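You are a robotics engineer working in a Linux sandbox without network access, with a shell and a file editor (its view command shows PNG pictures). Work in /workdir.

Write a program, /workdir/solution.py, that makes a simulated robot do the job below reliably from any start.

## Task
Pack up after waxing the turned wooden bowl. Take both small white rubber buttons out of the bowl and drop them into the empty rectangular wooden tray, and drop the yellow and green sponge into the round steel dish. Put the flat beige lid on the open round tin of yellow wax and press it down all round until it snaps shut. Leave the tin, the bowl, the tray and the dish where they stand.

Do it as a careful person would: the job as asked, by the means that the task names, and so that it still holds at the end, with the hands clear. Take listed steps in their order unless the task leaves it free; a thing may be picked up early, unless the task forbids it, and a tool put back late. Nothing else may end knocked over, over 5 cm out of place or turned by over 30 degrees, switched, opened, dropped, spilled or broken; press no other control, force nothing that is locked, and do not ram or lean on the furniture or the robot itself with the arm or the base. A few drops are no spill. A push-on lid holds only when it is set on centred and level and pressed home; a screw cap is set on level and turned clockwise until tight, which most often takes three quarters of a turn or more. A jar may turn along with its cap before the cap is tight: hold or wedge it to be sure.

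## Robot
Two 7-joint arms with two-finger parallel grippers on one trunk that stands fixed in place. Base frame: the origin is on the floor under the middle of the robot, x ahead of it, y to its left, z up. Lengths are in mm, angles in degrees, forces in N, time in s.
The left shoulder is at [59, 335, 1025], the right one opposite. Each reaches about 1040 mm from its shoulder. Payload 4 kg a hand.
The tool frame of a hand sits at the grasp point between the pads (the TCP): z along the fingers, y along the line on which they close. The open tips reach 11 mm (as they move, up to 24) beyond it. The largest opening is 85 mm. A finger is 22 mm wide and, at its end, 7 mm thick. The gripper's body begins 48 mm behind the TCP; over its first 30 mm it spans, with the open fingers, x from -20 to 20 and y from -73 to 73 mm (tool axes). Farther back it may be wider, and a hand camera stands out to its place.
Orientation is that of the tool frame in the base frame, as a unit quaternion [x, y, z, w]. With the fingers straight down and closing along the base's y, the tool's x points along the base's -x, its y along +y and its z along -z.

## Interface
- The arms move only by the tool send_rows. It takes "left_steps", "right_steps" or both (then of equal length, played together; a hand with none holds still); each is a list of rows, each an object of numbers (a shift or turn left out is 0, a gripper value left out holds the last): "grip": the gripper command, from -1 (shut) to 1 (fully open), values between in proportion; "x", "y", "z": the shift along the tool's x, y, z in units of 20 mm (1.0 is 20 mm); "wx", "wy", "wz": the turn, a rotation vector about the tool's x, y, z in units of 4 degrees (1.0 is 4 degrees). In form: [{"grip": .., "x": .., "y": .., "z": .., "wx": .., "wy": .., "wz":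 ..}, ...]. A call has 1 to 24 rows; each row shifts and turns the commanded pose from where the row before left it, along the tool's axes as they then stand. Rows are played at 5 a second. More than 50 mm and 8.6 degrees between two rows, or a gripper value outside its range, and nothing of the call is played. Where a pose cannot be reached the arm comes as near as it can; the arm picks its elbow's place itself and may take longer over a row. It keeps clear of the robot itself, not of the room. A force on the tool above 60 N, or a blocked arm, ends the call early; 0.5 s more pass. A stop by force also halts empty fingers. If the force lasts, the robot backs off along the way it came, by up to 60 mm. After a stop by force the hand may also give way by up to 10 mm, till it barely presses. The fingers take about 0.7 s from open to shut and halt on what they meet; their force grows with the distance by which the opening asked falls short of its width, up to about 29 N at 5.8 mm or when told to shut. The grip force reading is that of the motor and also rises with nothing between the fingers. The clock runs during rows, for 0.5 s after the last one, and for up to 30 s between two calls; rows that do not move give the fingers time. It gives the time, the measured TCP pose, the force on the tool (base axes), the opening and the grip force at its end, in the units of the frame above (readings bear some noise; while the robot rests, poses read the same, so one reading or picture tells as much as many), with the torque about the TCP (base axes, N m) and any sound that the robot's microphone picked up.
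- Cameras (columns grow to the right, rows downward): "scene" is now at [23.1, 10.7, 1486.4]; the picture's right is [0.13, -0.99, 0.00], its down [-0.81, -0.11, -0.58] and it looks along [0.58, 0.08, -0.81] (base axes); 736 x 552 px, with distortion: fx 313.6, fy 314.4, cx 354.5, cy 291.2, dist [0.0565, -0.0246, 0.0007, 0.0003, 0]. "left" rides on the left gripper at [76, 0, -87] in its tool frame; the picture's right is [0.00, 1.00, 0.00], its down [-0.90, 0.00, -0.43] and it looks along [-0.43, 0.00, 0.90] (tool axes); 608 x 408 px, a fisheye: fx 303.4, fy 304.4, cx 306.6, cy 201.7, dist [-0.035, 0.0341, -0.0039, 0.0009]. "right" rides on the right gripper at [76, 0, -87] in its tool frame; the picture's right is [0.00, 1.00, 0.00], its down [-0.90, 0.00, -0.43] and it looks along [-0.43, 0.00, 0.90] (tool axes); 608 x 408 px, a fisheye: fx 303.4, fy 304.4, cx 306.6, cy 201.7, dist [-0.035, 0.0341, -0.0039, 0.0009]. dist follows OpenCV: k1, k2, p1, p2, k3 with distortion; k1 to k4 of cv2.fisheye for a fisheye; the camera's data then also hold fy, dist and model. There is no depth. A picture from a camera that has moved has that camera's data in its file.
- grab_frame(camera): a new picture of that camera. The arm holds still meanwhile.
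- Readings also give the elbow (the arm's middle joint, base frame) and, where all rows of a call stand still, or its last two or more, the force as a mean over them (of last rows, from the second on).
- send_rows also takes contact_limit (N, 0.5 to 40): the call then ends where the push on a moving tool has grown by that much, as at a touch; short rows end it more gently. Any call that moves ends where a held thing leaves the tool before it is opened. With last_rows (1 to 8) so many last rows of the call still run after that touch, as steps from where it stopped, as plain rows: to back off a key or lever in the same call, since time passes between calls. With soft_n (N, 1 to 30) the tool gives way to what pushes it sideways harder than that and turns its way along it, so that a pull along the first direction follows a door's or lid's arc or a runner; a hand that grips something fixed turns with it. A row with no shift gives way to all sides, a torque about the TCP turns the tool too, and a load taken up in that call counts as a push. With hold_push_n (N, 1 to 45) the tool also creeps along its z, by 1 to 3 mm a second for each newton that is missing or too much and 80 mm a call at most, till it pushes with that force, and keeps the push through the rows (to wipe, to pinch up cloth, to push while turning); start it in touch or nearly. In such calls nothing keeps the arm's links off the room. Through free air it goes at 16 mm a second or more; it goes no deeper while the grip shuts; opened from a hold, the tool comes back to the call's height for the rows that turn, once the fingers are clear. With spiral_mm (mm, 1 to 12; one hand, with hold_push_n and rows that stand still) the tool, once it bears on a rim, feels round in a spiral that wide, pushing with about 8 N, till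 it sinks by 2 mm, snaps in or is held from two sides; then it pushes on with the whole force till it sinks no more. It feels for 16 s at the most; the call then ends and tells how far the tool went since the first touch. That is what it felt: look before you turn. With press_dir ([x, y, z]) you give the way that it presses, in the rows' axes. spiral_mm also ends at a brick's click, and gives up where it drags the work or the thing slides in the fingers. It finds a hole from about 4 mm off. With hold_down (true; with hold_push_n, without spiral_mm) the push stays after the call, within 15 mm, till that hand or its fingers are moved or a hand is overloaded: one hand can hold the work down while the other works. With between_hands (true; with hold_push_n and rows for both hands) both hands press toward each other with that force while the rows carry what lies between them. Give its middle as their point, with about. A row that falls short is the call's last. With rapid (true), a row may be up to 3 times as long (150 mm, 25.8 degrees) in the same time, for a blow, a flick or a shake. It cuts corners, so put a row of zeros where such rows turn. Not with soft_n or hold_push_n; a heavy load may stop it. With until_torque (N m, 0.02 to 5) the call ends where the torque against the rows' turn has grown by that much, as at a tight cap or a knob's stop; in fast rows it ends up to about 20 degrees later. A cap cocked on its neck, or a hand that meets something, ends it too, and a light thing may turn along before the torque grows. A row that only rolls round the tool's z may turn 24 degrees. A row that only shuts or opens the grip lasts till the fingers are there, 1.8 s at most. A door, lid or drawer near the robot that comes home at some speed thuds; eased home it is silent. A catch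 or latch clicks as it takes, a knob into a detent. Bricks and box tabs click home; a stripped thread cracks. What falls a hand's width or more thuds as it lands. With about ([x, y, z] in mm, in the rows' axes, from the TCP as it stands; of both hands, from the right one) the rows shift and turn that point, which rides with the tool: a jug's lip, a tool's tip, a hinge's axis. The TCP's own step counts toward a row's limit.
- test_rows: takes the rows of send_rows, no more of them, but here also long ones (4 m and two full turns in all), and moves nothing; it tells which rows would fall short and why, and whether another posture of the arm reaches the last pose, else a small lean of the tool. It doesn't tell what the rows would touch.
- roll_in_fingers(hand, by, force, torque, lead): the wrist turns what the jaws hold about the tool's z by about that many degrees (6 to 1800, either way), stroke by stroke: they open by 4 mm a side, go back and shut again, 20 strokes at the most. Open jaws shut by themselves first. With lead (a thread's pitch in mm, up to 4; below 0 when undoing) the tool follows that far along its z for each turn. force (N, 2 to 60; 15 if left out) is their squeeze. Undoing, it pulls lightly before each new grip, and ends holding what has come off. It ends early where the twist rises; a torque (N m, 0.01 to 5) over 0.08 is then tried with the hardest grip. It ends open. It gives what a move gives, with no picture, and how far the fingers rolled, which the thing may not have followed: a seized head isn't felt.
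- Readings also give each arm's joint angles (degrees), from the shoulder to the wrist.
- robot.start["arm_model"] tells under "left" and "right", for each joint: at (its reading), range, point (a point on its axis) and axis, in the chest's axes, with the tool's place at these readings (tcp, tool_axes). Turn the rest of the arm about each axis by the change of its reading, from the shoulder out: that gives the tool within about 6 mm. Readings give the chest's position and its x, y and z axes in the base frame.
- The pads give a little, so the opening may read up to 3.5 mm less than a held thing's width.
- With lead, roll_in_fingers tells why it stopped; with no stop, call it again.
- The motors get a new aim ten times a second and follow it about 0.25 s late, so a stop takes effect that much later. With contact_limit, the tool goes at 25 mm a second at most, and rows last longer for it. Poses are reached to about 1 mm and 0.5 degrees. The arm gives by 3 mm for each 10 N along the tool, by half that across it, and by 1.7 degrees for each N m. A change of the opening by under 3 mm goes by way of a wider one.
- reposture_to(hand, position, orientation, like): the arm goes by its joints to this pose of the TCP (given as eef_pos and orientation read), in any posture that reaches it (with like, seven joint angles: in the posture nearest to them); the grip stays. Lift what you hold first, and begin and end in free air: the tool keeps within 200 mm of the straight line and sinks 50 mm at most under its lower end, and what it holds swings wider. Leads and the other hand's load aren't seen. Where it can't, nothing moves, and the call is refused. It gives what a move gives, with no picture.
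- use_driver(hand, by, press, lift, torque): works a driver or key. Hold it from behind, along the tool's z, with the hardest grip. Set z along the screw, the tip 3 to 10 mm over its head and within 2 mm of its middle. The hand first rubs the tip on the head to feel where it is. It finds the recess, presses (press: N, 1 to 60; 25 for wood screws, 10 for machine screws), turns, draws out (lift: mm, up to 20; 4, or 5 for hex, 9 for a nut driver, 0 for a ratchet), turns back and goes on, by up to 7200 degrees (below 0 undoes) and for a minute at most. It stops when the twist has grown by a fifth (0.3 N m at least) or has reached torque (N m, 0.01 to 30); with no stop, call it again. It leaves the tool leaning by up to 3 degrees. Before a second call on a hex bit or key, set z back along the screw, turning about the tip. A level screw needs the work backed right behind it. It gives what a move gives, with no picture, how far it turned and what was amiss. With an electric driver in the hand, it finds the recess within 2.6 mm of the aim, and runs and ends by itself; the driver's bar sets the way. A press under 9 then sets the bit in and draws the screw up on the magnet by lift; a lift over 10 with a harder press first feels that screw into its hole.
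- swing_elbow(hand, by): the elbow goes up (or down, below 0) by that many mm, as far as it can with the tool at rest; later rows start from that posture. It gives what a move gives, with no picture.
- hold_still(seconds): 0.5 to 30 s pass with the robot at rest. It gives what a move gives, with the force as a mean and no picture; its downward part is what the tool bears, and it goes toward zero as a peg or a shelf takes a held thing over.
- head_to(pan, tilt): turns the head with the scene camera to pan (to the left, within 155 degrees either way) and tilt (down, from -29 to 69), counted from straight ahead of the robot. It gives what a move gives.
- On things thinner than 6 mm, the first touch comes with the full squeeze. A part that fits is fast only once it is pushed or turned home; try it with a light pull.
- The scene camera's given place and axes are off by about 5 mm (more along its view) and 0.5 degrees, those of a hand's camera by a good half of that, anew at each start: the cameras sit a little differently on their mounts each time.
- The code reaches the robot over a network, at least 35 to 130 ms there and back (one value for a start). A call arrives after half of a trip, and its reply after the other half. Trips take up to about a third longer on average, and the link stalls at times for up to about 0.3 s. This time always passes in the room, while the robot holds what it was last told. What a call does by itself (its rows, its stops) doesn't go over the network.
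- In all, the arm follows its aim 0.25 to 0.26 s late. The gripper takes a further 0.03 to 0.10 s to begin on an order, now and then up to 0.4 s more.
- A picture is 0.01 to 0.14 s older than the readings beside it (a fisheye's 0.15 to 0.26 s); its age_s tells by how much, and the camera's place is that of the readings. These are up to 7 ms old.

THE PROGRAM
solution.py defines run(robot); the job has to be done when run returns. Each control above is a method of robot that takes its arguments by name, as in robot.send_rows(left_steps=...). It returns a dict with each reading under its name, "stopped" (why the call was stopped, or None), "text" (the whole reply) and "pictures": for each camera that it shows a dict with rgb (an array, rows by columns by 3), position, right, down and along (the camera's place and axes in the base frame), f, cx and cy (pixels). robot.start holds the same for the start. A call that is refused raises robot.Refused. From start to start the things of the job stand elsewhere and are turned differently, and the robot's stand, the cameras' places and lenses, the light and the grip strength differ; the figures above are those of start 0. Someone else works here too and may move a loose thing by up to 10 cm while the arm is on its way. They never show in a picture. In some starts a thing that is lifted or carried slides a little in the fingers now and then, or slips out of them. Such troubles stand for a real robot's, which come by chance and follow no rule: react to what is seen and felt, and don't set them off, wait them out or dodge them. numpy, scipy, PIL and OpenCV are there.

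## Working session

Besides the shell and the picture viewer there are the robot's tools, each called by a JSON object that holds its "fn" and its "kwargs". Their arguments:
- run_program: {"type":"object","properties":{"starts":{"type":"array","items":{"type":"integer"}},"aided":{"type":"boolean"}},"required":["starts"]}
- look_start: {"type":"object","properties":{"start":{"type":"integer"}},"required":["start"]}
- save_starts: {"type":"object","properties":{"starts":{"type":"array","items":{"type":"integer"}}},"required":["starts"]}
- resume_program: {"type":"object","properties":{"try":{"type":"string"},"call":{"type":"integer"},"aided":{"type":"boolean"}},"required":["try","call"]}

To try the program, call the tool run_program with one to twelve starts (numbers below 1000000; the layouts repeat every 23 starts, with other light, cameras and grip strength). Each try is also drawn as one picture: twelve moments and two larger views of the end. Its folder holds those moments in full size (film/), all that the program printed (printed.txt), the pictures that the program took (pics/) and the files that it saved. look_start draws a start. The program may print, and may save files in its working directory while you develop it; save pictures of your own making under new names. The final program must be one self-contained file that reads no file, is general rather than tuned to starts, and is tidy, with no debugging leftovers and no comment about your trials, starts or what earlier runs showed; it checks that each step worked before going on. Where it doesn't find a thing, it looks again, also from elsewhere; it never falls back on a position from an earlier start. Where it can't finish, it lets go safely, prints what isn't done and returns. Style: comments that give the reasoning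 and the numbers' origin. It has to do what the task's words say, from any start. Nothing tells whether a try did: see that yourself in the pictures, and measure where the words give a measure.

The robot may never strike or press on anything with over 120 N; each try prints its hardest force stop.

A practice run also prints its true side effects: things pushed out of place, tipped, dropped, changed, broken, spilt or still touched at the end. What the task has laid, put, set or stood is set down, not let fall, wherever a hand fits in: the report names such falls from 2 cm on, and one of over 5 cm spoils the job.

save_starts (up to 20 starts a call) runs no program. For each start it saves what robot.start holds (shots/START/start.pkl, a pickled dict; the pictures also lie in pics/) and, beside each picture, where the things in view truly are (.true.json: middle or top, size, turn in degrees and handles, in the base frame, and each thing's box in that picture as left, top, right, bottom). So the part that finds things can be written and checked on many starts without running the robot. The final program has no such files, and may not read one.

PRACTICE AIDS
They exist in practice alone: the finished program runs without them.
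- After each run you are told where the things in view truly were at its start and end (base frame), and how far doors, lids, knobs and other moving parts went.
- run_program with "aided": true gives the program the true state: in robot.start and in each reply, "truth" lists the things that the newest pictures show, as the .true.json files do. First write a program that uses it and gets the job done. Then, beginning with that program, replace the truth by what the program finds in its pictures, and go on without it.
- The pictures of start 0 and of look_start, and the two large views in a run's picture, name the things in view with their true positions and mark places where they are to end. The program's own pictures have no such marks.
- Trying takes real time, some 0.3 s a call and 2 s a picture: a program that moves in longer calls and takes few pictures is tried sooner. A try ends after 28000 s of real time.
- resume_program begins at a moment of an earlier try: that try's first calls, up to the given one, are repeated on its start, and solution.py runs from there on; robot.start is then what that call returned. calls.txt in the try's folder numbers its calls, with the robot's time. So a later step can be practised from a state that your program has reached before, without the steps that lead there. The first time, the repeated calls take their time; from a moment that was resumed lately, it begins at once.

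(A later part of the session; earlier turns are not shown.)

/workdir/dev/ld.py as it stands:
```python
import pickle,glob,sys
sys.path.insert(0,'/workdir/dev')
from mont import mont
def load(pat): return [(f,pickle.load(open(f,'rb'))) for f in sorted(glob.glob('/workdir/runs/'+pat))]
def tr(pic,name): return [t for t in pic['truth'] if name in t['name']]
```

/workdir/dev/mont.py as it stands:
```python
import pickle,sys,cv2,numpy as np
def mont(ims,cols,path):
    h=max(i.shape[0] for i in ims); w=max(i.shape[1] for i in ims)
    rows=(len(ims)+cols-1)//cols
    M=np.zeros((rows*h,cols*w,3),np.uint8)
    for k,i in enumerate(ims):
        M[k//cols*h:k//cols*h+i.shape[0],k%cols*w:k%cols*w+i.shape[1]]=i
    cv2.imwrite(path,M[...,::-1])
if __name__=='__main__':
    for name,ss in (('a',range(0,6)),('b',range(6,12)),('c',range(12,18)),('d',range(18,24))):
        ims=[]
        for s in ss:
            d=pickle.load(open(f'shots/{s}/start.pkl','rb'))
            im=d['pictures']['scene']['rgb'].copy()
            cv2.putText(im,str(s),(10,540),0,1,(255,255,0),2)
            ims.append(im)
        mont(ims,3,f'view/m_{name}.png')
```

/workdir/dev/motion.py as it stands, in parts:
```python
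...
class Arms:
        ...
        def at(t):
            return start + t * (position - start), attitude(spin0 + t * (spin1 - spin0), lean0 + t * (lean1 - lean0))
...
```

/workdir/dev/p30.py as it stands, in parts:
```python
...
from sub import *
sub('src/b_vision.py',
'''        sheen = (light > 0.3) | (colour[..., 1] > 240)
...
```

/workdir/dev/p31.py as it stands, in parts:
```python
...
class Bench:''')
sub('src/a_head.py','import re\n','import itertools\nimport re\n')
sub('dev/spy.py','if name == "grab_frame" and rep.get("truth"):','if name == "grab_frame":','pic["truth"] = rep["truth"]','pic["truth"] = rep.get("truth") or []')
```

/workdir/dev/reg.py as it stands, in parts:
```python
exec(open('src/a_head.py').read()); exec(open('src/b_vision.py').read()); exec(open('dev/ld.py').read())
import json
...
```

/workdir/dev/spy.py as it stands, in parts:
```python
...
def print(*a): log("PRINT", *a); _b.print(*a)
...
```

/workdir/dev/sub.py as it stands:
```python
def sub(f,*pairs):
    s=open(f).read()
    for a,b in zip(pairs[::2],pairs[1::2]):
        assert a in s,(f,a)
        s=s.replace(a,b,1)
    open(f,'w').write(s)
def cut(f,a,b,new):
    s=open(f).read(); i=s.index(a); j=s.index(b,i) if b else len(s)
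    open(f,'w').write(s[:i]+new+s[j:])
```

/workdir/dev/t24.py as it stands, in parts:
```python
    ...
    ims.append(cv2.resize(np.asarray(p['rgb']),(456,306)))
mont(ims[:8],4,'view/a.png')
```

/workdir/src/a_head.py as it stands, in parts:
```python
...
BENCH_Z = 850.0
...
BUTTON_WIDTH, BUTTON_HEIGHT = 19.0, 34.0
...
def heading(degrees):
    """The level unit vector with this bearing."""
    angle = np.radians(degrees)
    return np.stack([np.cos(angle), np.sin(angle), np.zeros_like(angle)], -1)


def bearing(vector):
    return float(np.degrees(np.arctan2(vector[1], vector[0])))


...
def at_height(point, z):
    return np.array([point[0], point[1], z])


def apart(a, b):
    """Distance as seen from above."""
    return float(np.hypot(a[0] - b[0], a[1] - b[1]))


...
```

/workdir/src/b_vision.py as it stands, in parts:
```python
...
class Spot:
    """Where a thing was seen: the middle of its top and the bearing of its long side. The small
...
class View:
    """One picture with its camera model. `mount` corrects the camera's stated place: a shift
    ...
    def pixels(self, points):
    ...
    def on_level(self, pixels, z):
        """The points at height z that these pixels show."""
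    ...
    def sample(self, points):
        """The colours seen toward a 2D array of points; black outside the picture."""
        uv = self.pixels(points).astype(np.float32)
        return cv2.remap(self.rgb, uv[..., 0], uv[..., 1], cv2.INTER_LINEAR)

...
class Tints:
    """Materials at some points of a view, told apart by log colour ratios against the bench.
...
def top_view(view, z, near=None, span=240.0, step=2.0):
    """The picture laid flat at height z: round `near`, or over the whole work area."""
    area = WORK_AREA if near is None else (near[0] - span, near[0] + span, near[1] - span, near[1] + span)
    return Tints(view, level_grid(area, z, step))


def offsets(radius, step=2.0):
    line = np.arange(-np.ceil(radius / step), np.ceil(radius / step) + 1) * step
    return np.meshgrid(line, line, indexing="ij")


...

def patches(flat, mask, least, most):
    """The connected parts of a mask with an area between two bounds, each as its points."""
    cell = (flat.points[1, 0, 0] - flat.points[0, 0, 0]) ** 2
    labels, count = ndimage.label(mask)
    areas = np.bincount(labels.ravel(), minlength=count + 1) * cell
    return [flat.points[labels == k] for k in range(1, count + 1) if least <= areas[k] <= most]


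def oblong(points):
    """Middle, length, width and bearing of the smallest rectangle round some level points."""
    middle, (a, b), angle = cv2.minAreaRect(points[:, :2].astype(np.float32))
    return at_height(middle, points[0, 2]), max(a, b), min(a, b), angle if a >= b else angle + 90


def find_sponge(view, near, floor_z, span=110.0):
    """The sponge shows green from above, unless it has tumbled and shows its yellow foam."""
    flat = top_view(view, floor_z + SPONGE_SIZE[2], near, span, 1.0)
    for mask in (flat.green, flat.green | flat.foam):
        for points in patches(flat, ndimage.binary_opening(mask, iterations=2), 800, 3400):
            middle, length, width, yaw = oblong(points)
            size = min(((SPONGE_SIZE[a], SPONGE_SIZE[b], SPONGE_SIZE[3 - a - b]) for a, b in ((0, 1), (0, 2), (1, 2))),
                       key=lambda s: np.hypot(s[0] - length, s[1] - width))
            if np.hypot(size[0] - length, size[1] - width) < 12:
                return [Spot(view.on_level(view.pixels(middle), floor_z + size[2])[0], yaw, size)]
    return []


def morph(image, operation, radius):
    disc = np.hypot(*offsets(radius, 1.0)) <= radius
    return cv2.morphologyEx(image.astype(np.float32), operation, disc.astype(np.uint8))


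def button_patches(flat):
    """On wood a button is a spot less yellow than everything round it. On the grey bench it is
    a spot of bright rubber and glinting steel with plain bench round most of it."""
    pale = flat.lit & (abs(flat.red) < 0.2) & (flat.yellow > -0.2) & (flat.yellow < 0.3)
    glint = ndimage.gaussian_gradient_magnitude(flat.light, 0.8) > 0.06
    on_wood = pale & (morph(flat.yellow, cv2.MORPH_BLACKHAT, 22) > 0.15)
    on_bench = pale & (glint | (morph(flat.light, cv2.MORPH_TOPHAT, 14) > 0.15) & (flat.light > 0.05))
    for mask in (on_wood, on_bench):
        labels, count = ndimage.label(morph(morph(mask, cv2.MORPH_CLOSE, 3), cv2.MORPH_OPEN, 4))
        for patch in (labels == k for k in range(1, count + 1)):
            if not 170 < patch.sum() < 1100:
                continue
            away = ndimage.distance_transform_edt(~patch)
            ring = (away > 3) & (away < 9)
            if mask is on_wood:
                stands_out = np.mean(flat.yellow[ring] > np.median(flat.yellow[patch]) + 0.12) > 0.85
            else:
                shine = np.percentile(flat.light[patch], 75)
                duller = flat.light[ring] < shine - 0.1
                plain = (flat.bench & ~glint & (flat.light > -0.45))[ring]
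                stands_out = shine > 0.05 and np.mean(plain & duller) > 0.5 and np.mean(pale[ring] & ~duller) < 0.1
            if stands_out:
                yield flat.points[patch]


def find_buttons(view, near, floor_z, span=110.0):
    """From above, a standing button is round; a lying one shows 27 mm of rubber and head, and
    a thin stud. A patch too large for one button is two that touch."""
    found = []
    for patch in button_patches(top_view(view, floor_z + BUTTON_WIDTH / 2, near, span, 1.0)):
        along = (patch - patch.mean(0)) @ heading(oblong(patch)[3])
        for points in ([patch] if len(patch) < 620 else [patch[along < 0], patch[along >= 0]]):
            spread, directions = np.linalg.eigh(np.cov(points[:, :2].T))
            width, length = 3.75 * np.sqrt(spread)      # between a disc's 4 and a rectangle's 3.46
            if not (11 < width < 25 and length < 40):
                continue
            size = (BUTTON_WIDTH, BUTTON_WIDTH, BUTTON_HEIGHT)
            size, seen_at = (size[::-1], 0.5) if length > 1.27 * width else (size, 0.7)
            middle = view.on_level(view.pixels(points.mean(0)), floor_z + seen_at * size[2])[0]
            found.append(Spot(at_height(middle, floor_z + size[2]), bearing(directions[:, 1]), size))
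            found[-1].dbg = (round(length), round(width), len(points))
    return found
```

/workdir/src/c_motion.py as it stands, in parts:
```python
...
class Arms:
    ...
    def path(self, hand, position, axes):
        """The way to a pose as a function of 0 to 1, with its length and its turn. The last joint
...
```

{"fn": "run_program", "kwargs": {"starts": [20,21,22,23,24,25], "aided": true}}

```text
start 20: the program ran to its end; ended at 777 s after 607 calls; force stops 0; side effects: button on the floor; picture: runs/030_start20/film.png
truly, at the start (base frame, mm): tin of beeswax polish middle [617.0, -145.0, 927.0], turned 110.0 degrees; rubber gripping button middle [728.0, 130.0, 874.0], turned -90.0 degrees; button tray middle [622.0, 559.0, 863.0], turned -78.0 degrees; rubber gripping button middle [772.0, 130.0, 874.0], turned -90.0 degrees; waxing sponge middle [750.0, 82.0, 870.0]; steel parts dish middle [824.0, -152.0, 873.0], turned 168.0 degrees; cherry bowl blank middle [630.0, -150.0, 882.0], turned -90.0 degrees; turned cherry bowl middle [750.0, 100.0, 882.0], turned -90.0 degrees
truly, at the end (base frame, mm): tin of beeswax polish middle [615.0, -146.0, 927.0], turned 110.0 degrees; rubber gripping button middle [769.0, 223.0, 859.0], turned -90.0 degrees; button tray middle [622.0, 559.0, 863.0], turned -78.0 degrees; waxing sponge middle [819.0, -150.0, 867.0]; steel parts dish middle [824.0, -152.0, 873.0], turned 168.0 degrees; drilled plywood strip middle [600.0, -600.0, 858.0], turned -90.0 degrees
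truly, parts that move: tool drawer slides from 0 (shut) to 330 (open) mm: 0 at the start, 0 to 0 on the way, 0 at the end; third plywood jaw slides from 0 (shut) to 18 (open) mm: 0 at the start, 0 to 0 on the way, 0 at the end; fourth plywood jaw slides from 0 (shut) to 18 (open) mm: -0 at the start, -0 to -0 on the way, -0 at the end; second plywood jaw slides from 0 (shut) to 18 (open) mm: 0 at the start, 0 to 0 on the way, 0 at the end; fixings drawer slides from 0 (shut) to 330 (open) mm: 0 at the start, 0 to 0 on the way, 0 at the end; drill stop button slides from 0 (shut) to 3 (open) mm: -0 at the start, -0 to -0 on the way, -0 at the end; drill spindle turns from 0 (shut) to 360 (open) degrees: 0 at the start, 0 to 0 on the way, 0 at the end; drill table slides from 0 (shut) to 32 (open) mm: 0 at the start, 0 to 0 on the way, 0 at the end
Trying again with the button: injected slip.
Trying again with the button: injected slip.
Trying again with the button: the fingers closed on nothing.
Trying again with the button: the fingers closed on nothing.
Trying again with the button: the fingers closed on nothing.
Not done: put both buttons into the tray (not every button was seen there).
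Trying again with the sponge: injected slip.
Trying again with the lid: injected slip.

start 21: the program ran to its end; ended at 575 s after 399 calls; force stops 0; side effects: none; picture: runs/030_start21/film.png
truly, at the start (base frame, mm): tin of beeswax polish middle [555.0, -100.0, 927.0], turned -90.0 degrees; rubber gripping button middle [678.0, 180.0, 874.0], turned -90.0 degrees; button tray middle [540.0, 400.0, 863.0], turned -179.0 degrees; rubber gripping button middle [722.0, 180.0, 874.0], turned -90.0 degrees; waxing sponge middle [700.0, 132.0, 870.0]; steel parts dish middle [780.0, -120.0, 873.0], turned -90.0 degrees; cherry bowl blank middle [580.0, -100.0, 882.0], turned -90.0 degrees; turned cherry bowl middle [700.0, 150.0, 882.0], turned -90.0 degrees; wax tin lid middle [530.0, -290.0, 855.0], turned -90.0 degrees
truly, at the end (base frame, mm): tin of beeswax polish middle [556.0, -94.0, 927.0], turned -90.0 degrees; rubber gripping button middle [574.0, 399.0, 864.0], turned 9.0 degrees; button tray middle [540.0, 400.0, 863.0], turned -179.0 degrees; rubber gripping button middle [542.0, 401.0, 864.0], turned -100.0 degrees; waxing sponge middle [782.0, -121.0, 867.0]; steel parts dish middle [780.0, -120.0, 873.0], turned -90.0 degrees; drilled plywood strip middle [550.0, -550.0, 858.0], turned -90.0 degrees
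truly, parts that move: tool drawer slides from 0 (shut) to 330 (open) mm: 0 at the start, 0 to 0 on the way, 0 at the end; third plywood jaw slides from 0 (shut) to 18 (open) mm: 0 at the start, 0 to 0 on the way, 0 at the end; fourth plywood jaw slides from 0 (shut) to 18 (open) mm: -0 at the start, -0 to -0 on the way, -0 at the end; second plywood jaw slides from 0 (shut) to 18 (open) mm: 0 at the start, 0 to 0 on the way, 0 at the end; fixings drawer slides from 0 (shut) to 330 (open) mm: 0 at the start, 0 to 0 on the way, 0 at the end; press ram slides from 0 (shut) to 29 (open) mm: 0 at the start, 0 to 0 on the way, 0 at the end; finishing drawer slides from 0 (shut) to 330 (open) mm: 0 at the start, 0 to 0 on the way, 0 at the end; slotted anvil plate turns from 0 (shut) to 270 (open) degrees: 0 at the start, 0 to 0 on the way, 0 at the end
Trying again with the button: injected slip.
Trying again with the button: injected slip.
Trying again with the sponge: injected slip.
Trying again with the lid: injected slip.
Trying again with the lid: a move ended early: stopped in row 1 (left hand): the arm was blocked (hand on the other arm); the commanded pose is now the measured one.

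start 22: the program ran to its end; ended at 713 s after 575 calls; force stops 0; side effects: button on the floor; wax tin lid was dropped, not set down; button was dropped, not set down; picture: runs/030_start22/film.png
truly, at the start (base frame, mm): tin of beeswax polish middle [622.0, -135.0, 927.0], turned 6.0 degrees; rubber gripping button middle [728.0, 130.0, 874.0], turned -90.0 degrees; button tray middle [557.0, 377.0, 863.0], turned 97.0 degrees; rubber gripping button middle [772.0, 130.0, 874.0], turned -90.0 degrees; waxing sponge middle [750.0, 82.0, 870.0]; steel parts dish middle [830.0, -170.0, 873.0], turned -90.0 degrees; cherry bowl blank middle [630.0, -150.0, 882.0], turned -90.0 degrees; wax tin lid middle [580.0, -340.0, 855.0], turned -90.0 degrees; turned cherry bowl middle [750.0, 100.0, 882.0], turned -90.0 degrees
truly, at the end (base frame, mm): tin of beeswax polish middle [622.0, -135.0, 927.0], turned 5.0 degrees; rubber gripping button middle [590.0, 372.0, 872.0], turned 39.0 degrees; button tray middle [557.0, 377.0, 863.0], turned 97.0 degrees; waxing sponge middle [831.0, -171.0, 867.0]; steel parts dish middle [830.0, -170.0, 873.0], turned -90.0 degrees; drilled plywood strip middle [600.0, -600.0, 858.0], turned -90.0 degrees
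truly, parts that move: tool drawer slides from 0 (shut) to 330 (open) mm: 0 at the start, 0 to 0 on the way, 0 at the end; third plywood jaw slides from 0 (shut) to 18 (open) mm: 0 at the start, 0 to 0 on the way, 0 at the end; fourth plywood jaw slides from 0 (shut) to 18 (open) mm: -0 at the start, -0 to -0 on the way, -0 at the end; second plywood jaw slides from 0 (shut) to 18 (open) mm: 0 at the start, 0 to 0 on the way, 0 at the end; first plywood jaw slides from 0 (shut) to 18 (open) mm: 0 at the start, 0 to 0 on the way, 0 at the end; fixings drawer slides from 0 (shut) to 330 (open) mm: 0 at the start, 0 to 0 on the way, 0 at the end; drill stop button slides from 0 (shut) to 3 (open) mm: -0 at the start, -0 to -0 on the way, -0 at the end; drill spindle turns from 0 (shut) to 360 (open) degrees: 0 at the start, 0 to 0 on the way, 0 at the end
Trying again with the button: injected slip.
Trying again with the button: injected slip.
Trying again with the button: the fingers closed on nothing.
Trying again with the button: the fingers closed on nothing.
Trying again with the button: the fingers closed on nothing.
Trying again with the button: the fingers closed on nothing.
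Not done: put both buttons into the tray (not every button was seen there).
Trying again with the sponge: injected slip.
Trying again with the lid: injected slip.

start 23: the program ran to its end; ended at 590 s after 414 calls; force stops 0; side effects: none; picture: runs/030_start23/film.png
truly, at the start (base frame, mm): tin of beeswax polish middle [584.0, -123.0, 927.0], turned -99.0 degrees; rubber gripping button middle [678.0, 180.0, 874.0], turned -90.0 degrees; button tray middle [581.0, 534.0, 863.0], turned 89.0 degrees; rubber gripping button middle [722.0, 180.0, 874.0], turned -90.0 degrees; waxing sponge middle [700.0, 132.0, 870.0]; steel parts dish middle [771.0, -133.0, 873.0], turned -115.0 degrees; cherry bowl blank middle [580.0, -100.0, 882.0], turned -90.0 degrees; wax tin lid middle [530.0, -290.0, 855.0], turned -90.0 degrees; turned cherry bowl middle [700.0, 150.0, 882.0], turned -90.0 degrees; drilled plywood strip middle [735.0, -350.0, 858.0], turned -94.0 degrees
truly, at the end (base frame, mm): tin of beeswax polish middle [580.0, -92.0, 927.0], turned -96.0 degrees; rubber gripping button middle [572.0, 523.0, 864.0], turned 83.0 degrees; button tray middle [581.0, 534.0, 863.0], turned 89.0 degrees; rubber gripping button middle [582.0, 565.0, 864.0], turned -59.0 degrees; waxing sponge middle [771.0, -133.0, 867.0]; steel parts dish middle [771.0, -133.0, 873.0], turned -115.0 degrees; drilled plywood strip middle [550.0, -550.0, 858.0], turned -90.0 degrees
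truly, parts that move: tool drawer slides from 0 (shut) to 330 (open) mm: 0 at the start, 0 to 0 on the way, 0 at the end; press ram slides from 0 (shut) to 29 (open) mm: 0 at the start, 0 to 0 on the way, 0 at the end; fourth plywood jaw slides from 0 (shut) to 18 (open) mm: -0 at the start, -0 to -0 on the way, -0 at the end; third plywood jaw slides from 0 (shut) to 18 (open) mm: 0 at the start, 0 to 0 on the way, 0 at the end; slotted anvil plate turns from 0 (shut) to 270 (open) degrees: 0 at the start, 0 to 0 on the way, 0 at the end; second plywood jaw slides from 0 (shut) to 18 (open) mm: 0 at the start, 0 to 0 on the way, 0 at the end; fixings drawer slides from 0 (shut) to 330 (open) mm: 0 at the start, 0 to 0 on the way, 0 at the end; drill stop button slides from 0 (shut) to 3 (open) mm: -0 at the start, -0 to -0 on the way, -0 at the end
Trying again with the button: injected slip.
Trying again with the button: injected slip.
Trying again with the button: the fingers closed on nothing.
Trying again with the sponge: injected slip.
Trying again with the lid: injected slip.

start 24: the program ran to its end; ended at 733 s after 534 calls; force stops 0; side effects: none; picture: runs/030_start24/film.png
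truly, at the start (base frame, mm): tin of beeswax polish middle [663.0, -154.0, 927.0], turned -178.0 degrees; rubber gripping button middle [778.0, 130.0, 874.0], turned -90.0 degrees; button tray middle [601.0, 391.0, 863.0], turned -70.0 degrees; rubber gripping button middle [822.0, 130.0, 874.0], turned -90.0 degrees; waxing sponge middle [800.0, 82.0, 870.0]; steel parts dish middle [880.0, -170.0, 873.0], turned -90.0 degrees; cherry bowl blank middle [680.0, -150.0, 882.0], turned -90.0 degrees; wax tin lid middle [630.0, -340.0, 855.0], turned -90.0 degrees
truly, at the end (base frame, mm): tin of beeswax polish middle [665.0, -148.0, 927.0], turned -173.0 degrees; rubber gripping button middle [640.0, 340.0, 864.0], turned -8.0 degrees; button tray middle [602.0, 390.0, 863.0], turned -70.0 degrees; rubber gripping button middle [676.0, 207.0, 859.0], turned -34.0 degrees; waxing sponge middle [880.0, -162.0, 877.0]; steel parts dish middle [880.0, -170.0, 873.0], turned -90.0 degrees; drilled plywood strip middle [650.0, -600.0, 858.0], turned -90.0 degrees
truly, parts that move: tool drawer slides from 0 (shut) to 330 (open) mm: 0 at the start, 0 to 0 on the way, 0 at the end; third plywood jaw slides from 0 (shut) to 18 (open) mm: 0 at the start, 0 to 0 on the way, 0 at the end; fourth plywood jaw slides from 0 (shut) to 18 (open) mm: -0 at the start, -0 to -0 on the way, -0 at the end; second plywood jaw slides from 0 (shut) to 18 (open) mm: 0 at the start, 0 to 0 on the way, 0 at the end; first plywood jaw slides from 0 (shut) to 18 (open) mm: 0 at the start, 0 to 0 on the way, 0 at the end; fixings drawer slides from 0 (shut) to 330 (open) mm: 0 at the start, 0 to 0 on the way, 0 at the end; drill stop button slides from 0 (shut) to 3 (open) mm: -0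 at the start, -0 to -0 on the way, -0 at the end; drill spindle turns from 0 (shut) to 360 (open) degrees: 0 at the start, 0 to 0 on the way, 0 at the end
Trying again with the button: injected slip.
Trying again with the button: injected slip.
Trying again with the button: the fingers closed on nothing.
Trying again with the button: the fingers met something on the way down.
Trying again with the button: the fingers closed on nothing.
Trying again with the button: the fingers closed on nothing.
Trying again with the button: the fingers closed on nothing.
Trying again with the button: the fingers closed on nothing.
Not done: put both buttons into the tray (not every button was seen there).
Trying again with the sponge: injected slip.
Trying again with the lid: injected slip.

start 25: the program ran to its end; ended at 541 s after 377 calls; force stops 0; side effects: none; picture: runs/030_start25/film.png
truly, at the start (base frame, mm): tin of beeswax polish middle [645.0, -148.0, 927.0], turned 96.0 degrees; rubber gripping button middle [728.0, 130.0, 874.0], turned -90.0 degrees; button tray middle [641.0, 402.0, 863.0], turned 91.0 degrees; rubber gripping button middle [772.0, 130.0, 874.0], turned -90.0 degrees; waxing sponge middle [750.0, 82.0, 870.0]; steel parts dish middle [802.0, -113.0, 873.0], turned -90.0 degrees; drilled plywood strip middle [600.0, -600.0, 858.0], turned -90.0 degrees; turned cherry bowl middle [750.0, 100.0, 882.0], turned -90.0 degrees; wax tin lid middle [580.0, -340.0, 855.0], turned -90.0 degrees
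truly, at the end (base frame, mm): tin of beeswax polish middle [645.0, -151.0, 927.0], turned 97.0 degrees; rubber gripping button middle [648.0, 435.0, 864.0], turned -63.0 degrees; button tray middle [639.0, 402.0, 863.0], turned 90.0 degrees; rubber gripping button middle [620.0, 360.0, 864.0], turned 60.0 degrees; waxing sponge middle [804.0, -126.0, 867.0]; steel parts dish middle [794.0, -113.0, 873.0], turned -89.0 degrees; drilled plywood strip middle [600.0, -600.0, 858.0], turned -90.0 degrees
truly, parts that move: tool drawer slides from 0 (shut) to 330 (open) mm: 0 at the start, 0 to 0 on the way, 0 at the end; third plywood jaw slides from 0 (shut) to 18 (open) mm: 0 at the start, 0 to 0 on the way, 0 at the end; fourth plywood jaw slides from 0 (shut) to 18 (open) mm: -0 at the start, -0 to -0 on the way, -0 at the end; press ram slides from 0 (shut) to 29 (open) mm: 0 at the start, 0 to 0 on the way, 0 at the end; second plywood jaw slides from 0 (shut) to 18 (open) mm: 0 at the start, 0 to 0 on the way, 0 at the end; first plywood jaw slides from 0 (shut) to 18 (open) mm: 0 at the start, 0 to 0 on the way, 0 at the end; fixings drawer slides from 0 (shut) to 330 (open) mm: 0 at the start, 0 to 0 on the way, 0 at the end; drill stop button slides from 0 (shut) to 3 (open) mm: -0 at the start, -0 to -0 on the way, -0 at the end
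Trying again with the button: injected slip.
Trying again with the button: injected slip.
Trying again with the sponge: injected slip.
Trying again with the lid: injected slip.
```

```bash
cd /workdir; for s in 20 22 24; do echo == $s; grep -E "INJECT|plan|\] at |gripped|\] set |there|PRINT|STOP" runs/030_start$s/log.txt | sed 's/\[(\[[0-9, -]*\], None)\]$//; s/(\(-\?[0-9]*\)\.[0-9]*, (/(\1 (/' | cut -c1-190 | head -24; done
```

```text
== 20
[54#31] plan [726.6 132.5 890.9] (-67 ([  5.8, -13.8,   0. ])) 37.0 [728.2 128.8 891. ] (19, 19, 34.0) [([728, 130, 874], 0), ([772, 130, 874], 0)] 
[70#37] at [ 0.5  1.6 -1.3] [-0.2  0.6  0. ]
[71#38] gripped 18.5 36.5 [ 0.3 -0.4  0.2]
[77#42] INJECT button 0.25 [ 687.6  230.8 1007.8]
[78#43] PRINT Trying again with the button: injected slip.
[85#51] plan [769.2 130.4 891.8] (-86 ([ 8.3, -4.5,  0. ])) 37.0 [771.5 129.1 891. ] (19, 19, 34.0) [([769, 223, 859], 83), ([772, 130, 874], 0)] 
[97#56] at [-0.5  0.3 -0. ] [0.6 0.1 0.2]
[98#57] gripped 18.7 36.8 [0.1 0.  0.7]
[106#61] INJECT button 0.74 [ 614.9  428.4 1017.3]
[107#62] PRINT Trying again with the button: injected slip.
[146#99] plan [441.3 451.4 876.9] (-3 ([0., 0., 0.])) 52.0 [441.3 451.4 869. ] (34, 19, 19.0) [([769, 223, 859], 83), ([-554, -24, 9], 83)] 
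[155#104] at [-0.6  0.4  1.3] [-0.4  0.4  0.4]
[156#105] gripped 0.0 26.2 [-0.6 -0.7 -0.3]
[158#106] PRINT Trying again with the button: the fingers closed on nothing.
[218#169] plan [414.4  70.6 876.9] (3 ([0., 0., 0.])) 52.0 [414.4  70.6 869. ] (34, 19, 19.0) [([769, 223, 859], 83), ([-554, -24, 9], 83)] 
[228#174] at [-0.3  1.2  0.3] [ 0.8 -0.2  0.4]
[229#175] gripped 0.0 29.2 [-0.7 -0.5 -0.7]
[230#176] PRINT Trying again with the button: the fingers closed on nothing.
[437#373] plan [418.9 766.  877.9] (90 ([0., 0., 0.])) 37.0 [418.9 766.  869. ] (34, 19, 19.0) [([769, 223, 859], 83), ([-554, -24, 9], 83)] 
[446#378] at [-0.4  0.5 -1.3] [ 0.3  0.9 -0.6]
[448#379] gripped 0.0 27.3 [ 0.2 -0.7  0.5]
[449#380] PRINT Trying again with the button: the fingers closed on nothing.
[449#380] PRINT Not done: put both buttons into the tray (not every button was seen there).
[487#408] plan [744.5  83.4 887.7] (1 ([25. ,  0.5,  0. ])) 72.0 [749.5  83.5 883. ] (54, 40, 26.0) [([769, 223, 859], 83), ([-554, -24, 9], 83)] 
== 22
[53#31] plan [728.6 131.  893.8] (-77 ([ 1.1, -4.9,  0. ])) 31.0 [728.9 129.7 891. ] (19, 19, 34.0) [([728, 130, 874], 0), ([772, 130, 874], 0)] 
[68#37] at [ 0.6 -1.5  0.6] [ 0.5 -1.   0. ]
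[69#38] gripped 18.9 25.7 [-0.5 -0.2 -0.2]
[76#42] INJECT button 0.54 [ 589.3  265.1 1012.5]
[77#43] PRINT Trying again with the button: injected slip.
[84#51] plan [769.7 131.1 891.8] (-86 ([ 8.3, -4.5,  0. ])) 37.0 [772.  129.8 891. ] (19, 19, 34.0) [([590, 372, 872], 180), ([772, 130, 874], 0)] 
[96#56] at [0.3 1.2 1. ] [0.7 0.2 0.6]
[97#57] gripped 19.5 25.7 [ 0.6  0.3 -0.9]
[104#61] INJECT button 0.7 [ 565.2  301.1 1018.5]
[105#62] PRINT Trying again with the button: injected slip.
[156#112] plan [417.3  12.6 876.9] (-1 ([0., 0., 0.])) 52.0 [417.3  12.6 869. ] (34, 19, 19.0) [([590, 372, 872], 180), ([33, 270, 9], 83)] 
[166#118] at [-0.8  0.4 -1.6] [-0.2 -1.1 -0.2]
[168#119] gripped 0.1 16.6 [ 0.1 -0.3 -0.2]
[169#120] PRINT Trying again with the button: the fingers closed on nothing.
[202#155] plan [441.4 455.2 876.9] (-2 ([0., 0., 0.])) 52.0 [441.4 455.2 869. ] (34, 19, 19.0) [([590, 372, 872], 180), ([33, 270, 9], 83)] 
[211#160] at [0.7 1.  0.1] [0.4 0.5 0.5]
[212#161] gripped 0.0 21.1 [-0.1 -0.9  0.1]
[214#162] PRINT Trying again with the button: the fingers closed on nothing.
[302#257] plan [417.4  83.5 876.9] (4 ([0., 0., 0.])) 52.0 [417.4  83.5 869. ] (34, 19, 19.0) [([590, 372, 872], 180), ([33, 270, 9], 83)] 
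[314#263] at [ 0.1 -0.3 -1.6] [ 0.4 -0.5  0.9]
[315#264] gripped 0.0 18.9 [ 0.4 -0.2  0.4]
[316#265] PRINT Trying again with the button: the fingers closed on nothing.
[403#352] plan [438.3 405.5 876.9] (0 ([0., 0., 0.])) 52.0 [438.3 405.5 869. ] (34, 19, 19.0) [([590, 372, 872], 180), ([33, 270, 9], 83)] 
[413#357] at [-0.8  0.8 -2.3] [ 0.3 -1.  -0.7]
== 24
[55#31] plan [776.2 134.6 895.3] (-76 ([  6. , -24.3,   0. ])) 31.0 [777.8 128.  891. ] (19, 19, 34.0) [([778, 130, 874], 0), ([822, 130, 874], 0)] 
[69#36] at [ 0.2  0.1 -0.5] [-0.3  0.3 -0.3]
[71#37] gripped 18.5 35.7 [ 0.7 -0.4  1. ]
[78#41] INJECT button 0.74 [ 600.3  329.4 1018.5]
[79#42] PRINT Trying again with the button: injected slip.
[88#50] plan [816.3 131.5 894.5] (-87 ([ 16.8, -13.8,   0. ])) 37.0 [820.9 127.8 891. ] (19, 19, 34.0) [([640, 340, 864], 83), ([822, 130, 874], 0)] 
[101#55] at [-0.7 -0.6 -0.4] [-0.4  0.8  0.4]
[102#56] gripped 18.7 35.2 [-0.5 -0.7 -0.4]
[110#60] INJECT button 0.54 [ 667.5  275.2 1015.3]
[112#61] PRINT Trying again with the button: injected slip.
[138#86] plan [670.8 222.6 877.9] (-10 ([0., 0., 0.])) 37.0 [670.8 222.6 884. ] (19, 19, 34.0) [([640, 340, 864], 83), ([675, 215, 859], 83)] 
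[151#93] at [-1.4 -1.7 10.8] [0.1 0.  1.4]
[153#94] gripped 0.0 29.0 [ 0.1 -1.7  4. ]
[154#95] PRINT Trying again with the button: the fingers closed on nothing.
[183#121] plan [670.5 216.1 877.9] (-1 ([0., 0., 0.])) 37.0 [670.5 216.1 869. ] (34, 19, 19.0) [([640, 340, 864], 83), ([676, 211, 860], 96)] 
[192#126] at [ 1.3 -0.7 11. ] [-0.6  1.  -0.1]
[192#126] PRINT Trying again with the button: the fingers met something on the way down.
[220#152] plan [675.9 200.5 877.9] (-12 ([0., 0., 0.])) 37.0 [675.9 200.5 884. ] (19, 19, 34.0) [([640, 340, 864], 83), ([676, 211, 860], 96)] 
[232#158] at [-0.3 -1.9 12. ] [-0.4  0.5  1.3]
[234#159] gripped 0.2 28.6 [0.9 1.6 4.5]
[236#160] PRINT Trying again with the button: the fingers closed on nothing.
[285#210] plan [423.4 611.7 876.9] (-2 ([0., 0., 0.])) 52.0 [423.4 611.7 869. ] (34, 19, 19.0) [([640, 340, 864], 83), ([676, 210, 859], 83)] 
[295#216] at [-0.4  1.4  1.5] [ 0.4  0.5 -0.4]
[296#217] gripped 0.0 28.7 [ 0.7 -0.6  0.6]
```

```bash
cd /workdir; cat > dev/t25.py <<'E'
import sys; sys.path.insert(0,'/workdir/dev'); sys.path.insert(0,'/workdir')
from ld import *
ims=[]
for n in sys.argv[2:]:
    for f,p in load(n):
        im=np.asarray(p['rgb']).copy() if 0 else p['rgb'].copy()
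        import cv2; cv2.putText(im,f[-26:-4],(5,20),0,.6,(255,255,0),2); ims.append(im)
mont(ims,int(sys.argv[1]),'view/a.png')
E
python3 dev/t25.py 3 '030_start20/snap_099*' '030_start20/snap_169*' '030_start20/snap_373*' '030_start24/snap_086*' '030_start24/snap_121*' '030_start24/snap_152*'
```

```text
(no output)
```

View /workdir/view/a.png

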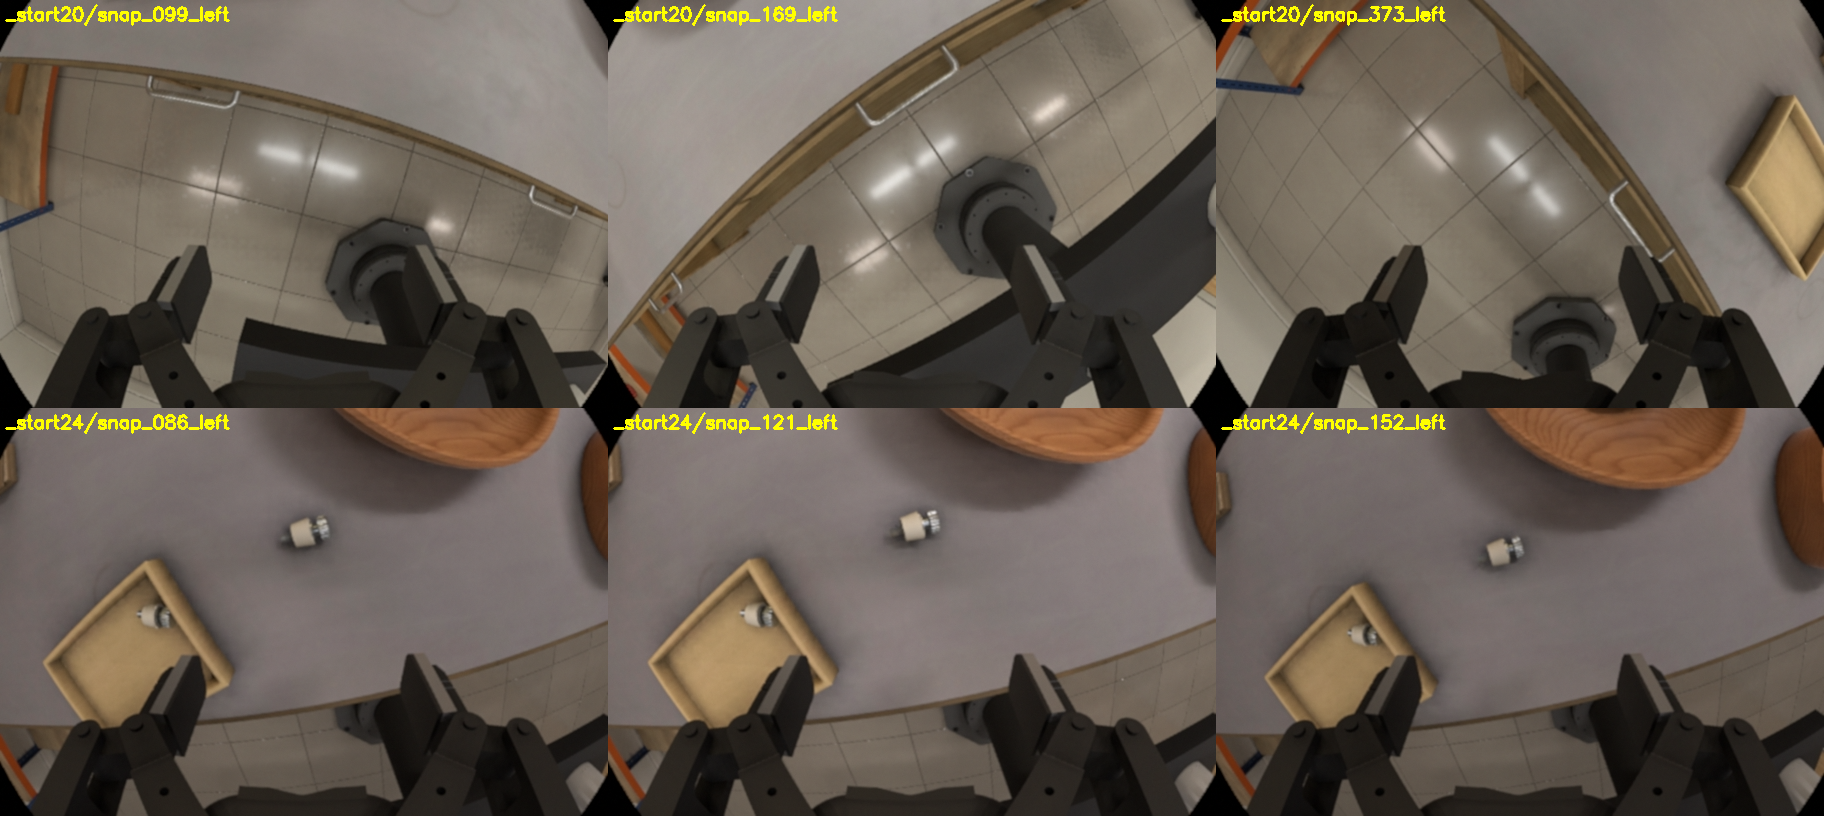

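```bash
cd /workdir; cat > dev/t26.py <<'E'
exec(open('src/a_head.py').read()); exec(open('src/b_vision.py').read()); exec(open('dev/ld.py').read())
np.set_printoptions(precision=1,suppress=True,linewidth=200)
ims=[];R=[]
for pat in sys.argv[1:]:
  for f,p in load(pat):
    if p.get('cam')!='left': continue
    v=None
    for t in tr(p,'gripping'):
        c=np.array(t['centre'],float)
        if not (857<c[2]<861 or 866<c[2]<868): continue
        v=v or View(p); d=c-v.eye
        if d[2]>-120 or np.hypot(*d[:2])/-d[2]>0.62: continue
        uv=v.pixels(c)
        if not(20<uv[0]<590 and 15<uv[1]<240): continue
        F=find_buttons(v,c+[5,5,0],BENCH_Z,60.0)
        e=min([apart(s.at,c) for s in F],default=99)
        s=min(F,key=lambda s:apart(s.at,c)) if F else None
        flat=top_view(v,BENCH_Z+9.5,c,36,0.25); im=np.clip(v.sample(flat.points),0,255).astype(np.uint8)[::2,::2].copy()
        flat=top_view(v,BENCH_Z+9.5,c+[5,5,0],60,1.0)
        for pts in button_patches(flat):
            m=np.zeros(im.shape[:2],np.uint8); q=((pts[:,:2]-c[:2]+36)*2).astype(int); q=q[(q>=0).all(1)&(q<143).all(1)]
            m[q[:,0],q[:,1]]=1; m=cv2.dilate(m,np.ones((2,2),np.uint8)); cv2.drawContours(im,cv2.findContours(m,0,2)[0],-1,(255,0,0),1)
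        cv2.putText(im,f"{f[-21:-9].replace('/snap','')} {-d[2]:.0f}",(1,10),0,.4,(255,255,0)); cv2.putText(im,f"{e:.0f} {s.dbg if s else ''}",(1,140),0,.4,(255,255,0))
        ims.append(im); R.append(e)
R=np.array(R); print(len(R),'missed',(R>20).sum(),'>5mm',((R>5)&(R<=20)).sum())
mont(ims[:72],12,'view/a.png')
E
python3 dev/t26.py '030*/snap*left.pkl' '01[12]*/snap*left.pkl'
```

```text
66 missed 26 >5mm 23
```

View /workdir/view/a.png

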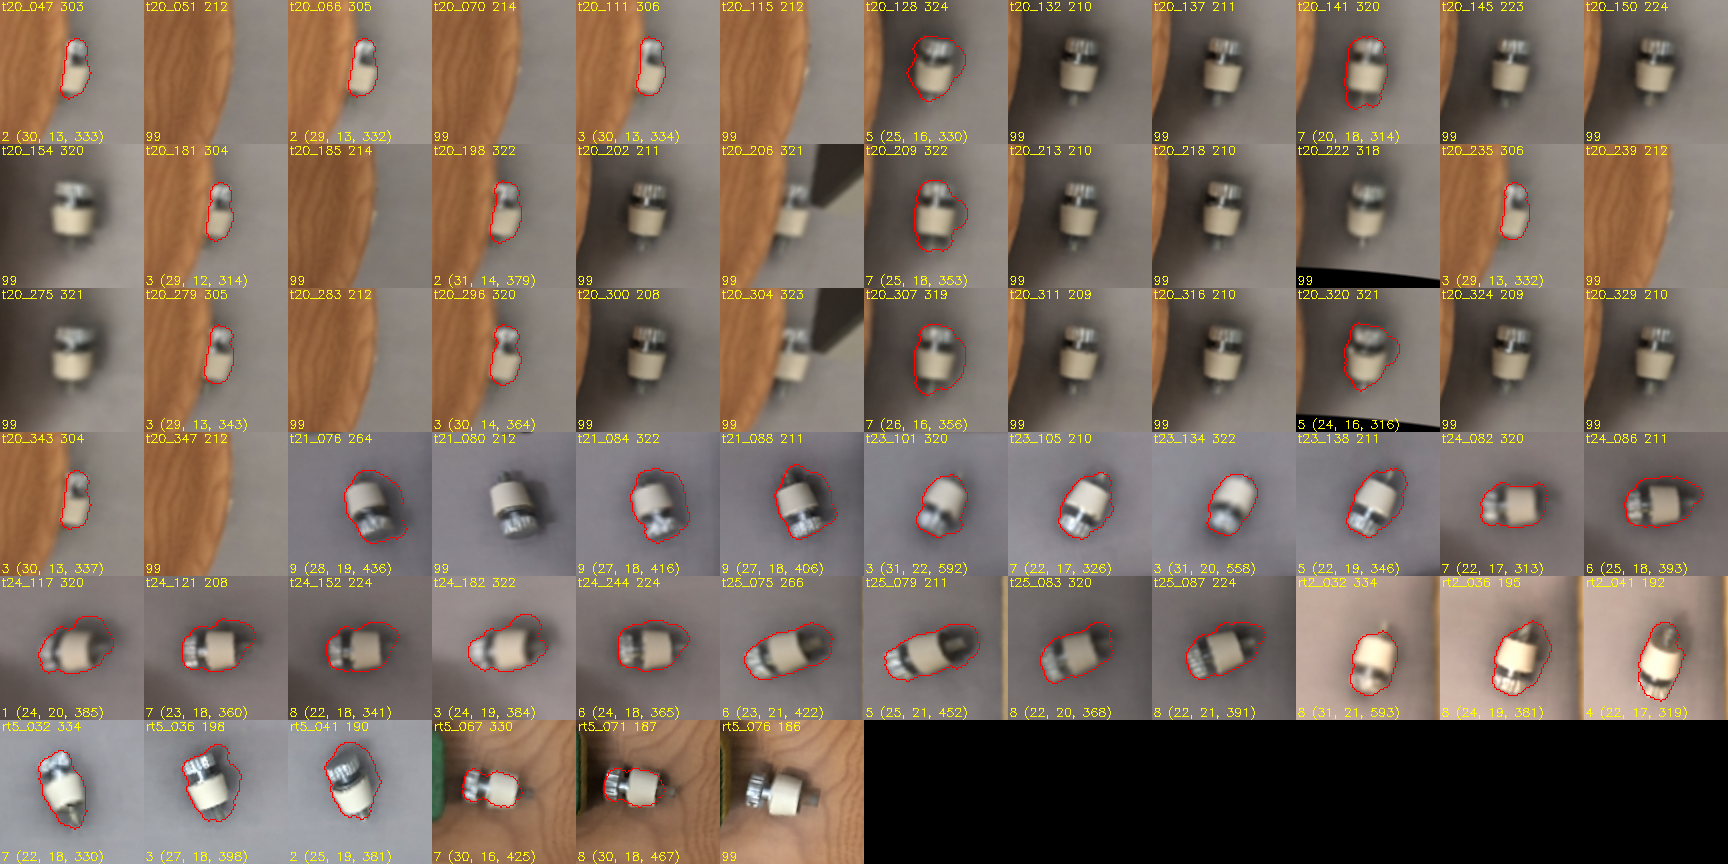

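```bash
cd /workdir; cat > dev/p32.py <<'E'
import sys; sys.path.insert(0,'dev')
from sub import *
cut('src/b_vision.py','def button_patches(flat):',None,'''def find_buttons(view, near, floor_z, span=110.0):
    """On wood a button is a spot less yellow than everything round it. From above, a standing one
    is round; a lying one shows 27 mm of rubber and head. A spot too large for one is two that touch."""
    flat = top_view(view, floor_z + BUTTON_WIDTH / 2, near, span, 1.0)
    pale = flat.lit & (abs(flat.red) < 0.2) & (flat.yellow > -0.2) & (flat.yellow < 0.3)
    mask = pale & (morph(flat.yellow, cv2.MORPH_BLACKHAT, 22) > 0.15)
    found = []
    for patch, ring in patches(morph(morph(mask, cv2.MORPH_CLOSE, 3), cv2.MORPH_OPEN, 4), 170, 1100):
        if np.mean(flat.yellow[ring] > np.median(flat.yellow[patch]) + 0.12) < 0.85:
            continue
        whole = flat.points[patch]
        along = (whole - whole.mean(0)) @ heading(oblong(whole)[3])
        for points in ([whole] if len(whole) < 620 else [whole[along < 0], whole[along >= 0]]):
            spread, directions = np.linalg.eigh(np.cov(points[:, :2].T))
            width, length = 3.75 * np.sqrt(spread)      # between a disc's 4 and a rectangle's 3.46
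            if not (11 < width < 25 and length < 40):
                continue
            size = (BUTTON_WIDTH, BUTTON_WIDTH, BUTTON_HEIGHT)
            size, seen_at = (size[::-1], 0.5) if length > 1.27 * width else (size, 0.7)
            middle = view.on_level(view.pixels(points.mean(0)), floor_z + seen_at * size[2])[0]
            found.append(Spot(at_height(middle, floor_z + size[2]), bearing(directions[:, 1]), size))
    return found


def find_fallen_buttons(view, near, floor_z, span):
    """On the grey bench a button is known by its rubber, a small spot both brighter and yellower
    than the bench. The brightest thing 14 mm from its middle is the steel head. Seen at a slant,
    a standing button looks much the same, and the same low grasp takes it."""
    flat = top_view(view, floor_z + BUTTON_WIDTH / 2, near, span, 1.0)
    rubber = ((morph(flat.light, cv2.MORPH_TOPHAT, 12) > 0.1) & (flat.light > -0.4)
              & (flat.red > -0.03) & (flat.red < 0.16) & (flat.yellow > 0.09) & (flat.yellow < 0.34))
    found = []
    for patch, ring in patches(morph(rubber, cv2.MORPH_OPEN, 3), 80, 400):
        middle, length, width, _ = oblong(flat.points[patch])
        dull = (flat.yellow[ring] < np.median(flat.yellow[patch]) - 0.05) & flat.lit[ring]
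        if length < 26 and np.mean(dull) > 0.55:
            bearings = np.arange(0.0, 360.0, 10.0)
            around = Tints(view, middle + heading(bearings)[:, None] * np.arange(12.0, 18.0)[None, :, None])
            steel = np.where(around.yellow < 0.15, around.light, -0.5).mean(1)
            yaw = bearings[ndimage.gaussian_filter1d(steel, 2.0, mode="wrap").argmax()]
            found.append(Spot(at_height(middle + 2 * heading(yaw), floor_z + BUTTON_WIDTH), yaw,
                              (BUTTON_HEIGHT, BUTTON_WIDTH, BUTTON_WIDTH)))
            found[-1].dbg = (round(length), round(width), int(patch.sum()), round(float(np.mean(dull)), 2))
    return found
''')
cut('src/b_vision.py','def patches(flat','def oblong(','''def morph(image, operation, radius):
    disc = np.hypot(*offsets(radius, 1.0)) <= radius
    return cv2.morphologyEx(image.astype(np.float32), operation, disc.astype(np.uint8))


def patches(mask, least, most):
    """The connected parts of a mask with an area between two bounds, each with a ring round it."""
    labels, _ = ndimage.label(mask)
    for label, area in enumerate(np.bincount(labels.ravel())):
        if label and least <= area <= most:
            away = ndimage.distance_transform_edt(labels != label)
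            yield away == 0, (away > 3) & (away < 9)


''')
cut('src/b_vision.py','''def morph(image, operation, radius):
    disc = np.hypot(*offsets(radius, 1.0)) <= radius
    return cv2.morphologyEx(image.astype(np.float32), operation, disc.astype(np.uint8))


def find_buttons''','def find_buttons','')
sub('src/b_vision.py','''        for points in patches(flat, ndimage.binary_opening(mask, iterations=2), 800, 3400):
            middle, length, width, yaw = oblong(points)''','''        for patch, _ in patches(ndimage.binary_opening(mask, iterations=2), 800, 3400):
            middle, length, width, yaw = oblong(flat.points[patch])''')
E
python3 dev/p32.py; grep -n "^def " src/b_vision.py | tail -8
cat > dev/t26.py <<'E'
exec(open('src/a_head.py').read()); exec(open('src/b_vision.py').read()); exec(open('dev/ld.py').read())
np.set_printoptions(precision=1,suppress=True,linewidth=200)
ims=[];R=[];fp=[]
for pat in sys.argv[1:]:
  for f,p in load(pat):
    if p.get('cam')!='left': continue
    v=View(p); B=[np.array(t['centre'],float) for t in tr(p,'gripping')]
    if v.axes[2,2]<-0.7:
      for s in find_fallen_buttons(v,v.eye,BENCH_Z,200.0):
        if all(apart(s.at,b)>25 for b in B):
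            flat=top_view(v,BENCH_Z+9.5,s.at,36,0.5); im=np.clip(v.sample(flat.points),0,255).astype(np.uint8)[:144,:144].copy()
            cv2.putText(im,f"{s.at[:2].astype(int)}",(1,10),0,.4,(255,0,0)); cv2.putText(im,f"{s.dbg}",(1,140),0,.4,(255,0,0)); fp.append(im)
    for c in B:
        if not (857<c[2]<861 or 866<c[2]<868): continue
        d=c-v.eye
        if d[2]>-120 or np.hypot(*d[:2])/-d[2]>0.7: continue
        uv=v.pixels(c)
        if not(20<uv[0]<590 and 15<uv[1]<240): continue
        F=find_fallen_buttons(v,c+[5,5,0],BENCH_Z,60.0)
        e=min([apart(s.at,c) for s in F],default=99)
        s=min(F,key=lambda s:apart(s.at,c)) if F else None
        flat=top_view(v,BENCH_Z+9.5,c,36,0.5); im=np.clip(v.sample(flat.points),0,255).astype(np.uint8)[:144,:144].copy()
        if s:
            a=(s.at-c+36)*2; b=a+30*heading(s.yaw); cv2.line(im,(int(a[1]),int(a[0])),(int(b[1]),int(b[0])),(255,0,0)); cv2.circle(im,(int(a[1]),int(a[0])),2,(255,0,0))
        cv2.putText(im,f"{f[-21:-9].replace('/snap','')} {-d[2]:.0f}",(1,10),0,.4,(255,255,0)); cv2.putText(im,f"{e:.0f} {s.dbg if s else ''}",(1,140),0,.4,(255,255,0))
        ims.append(im); R.append(e)
R=np.array(R); print(len(R),'missed',(R>20).sum(),'>5mm',((R>5)&(R<=20)).sum(),'false',len(fp))
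mont(ims[:72]+fp[::max(1,len(fp)//24)][:24],12,'view/a.png')
E
python3 dev/t26.py '030*/snap*left.pkl' '01[12]*/snap*left.pkl'
```

```text
227:def fit_lid(view, guess):
248:def fit_mount(views, centres):
266:def morph(image, operation, radius):
271:def patches(mask, least, most):
280:def oblong(points):
286:def find_sponge(view, near, floor_z, span=110.0):
299:def find_buttons(view, near, floor_z, span=110.0):
323:def find_fallen_buttons(view, near, floor_z, span):
68 missed 23 >5mm 13 false 44
```

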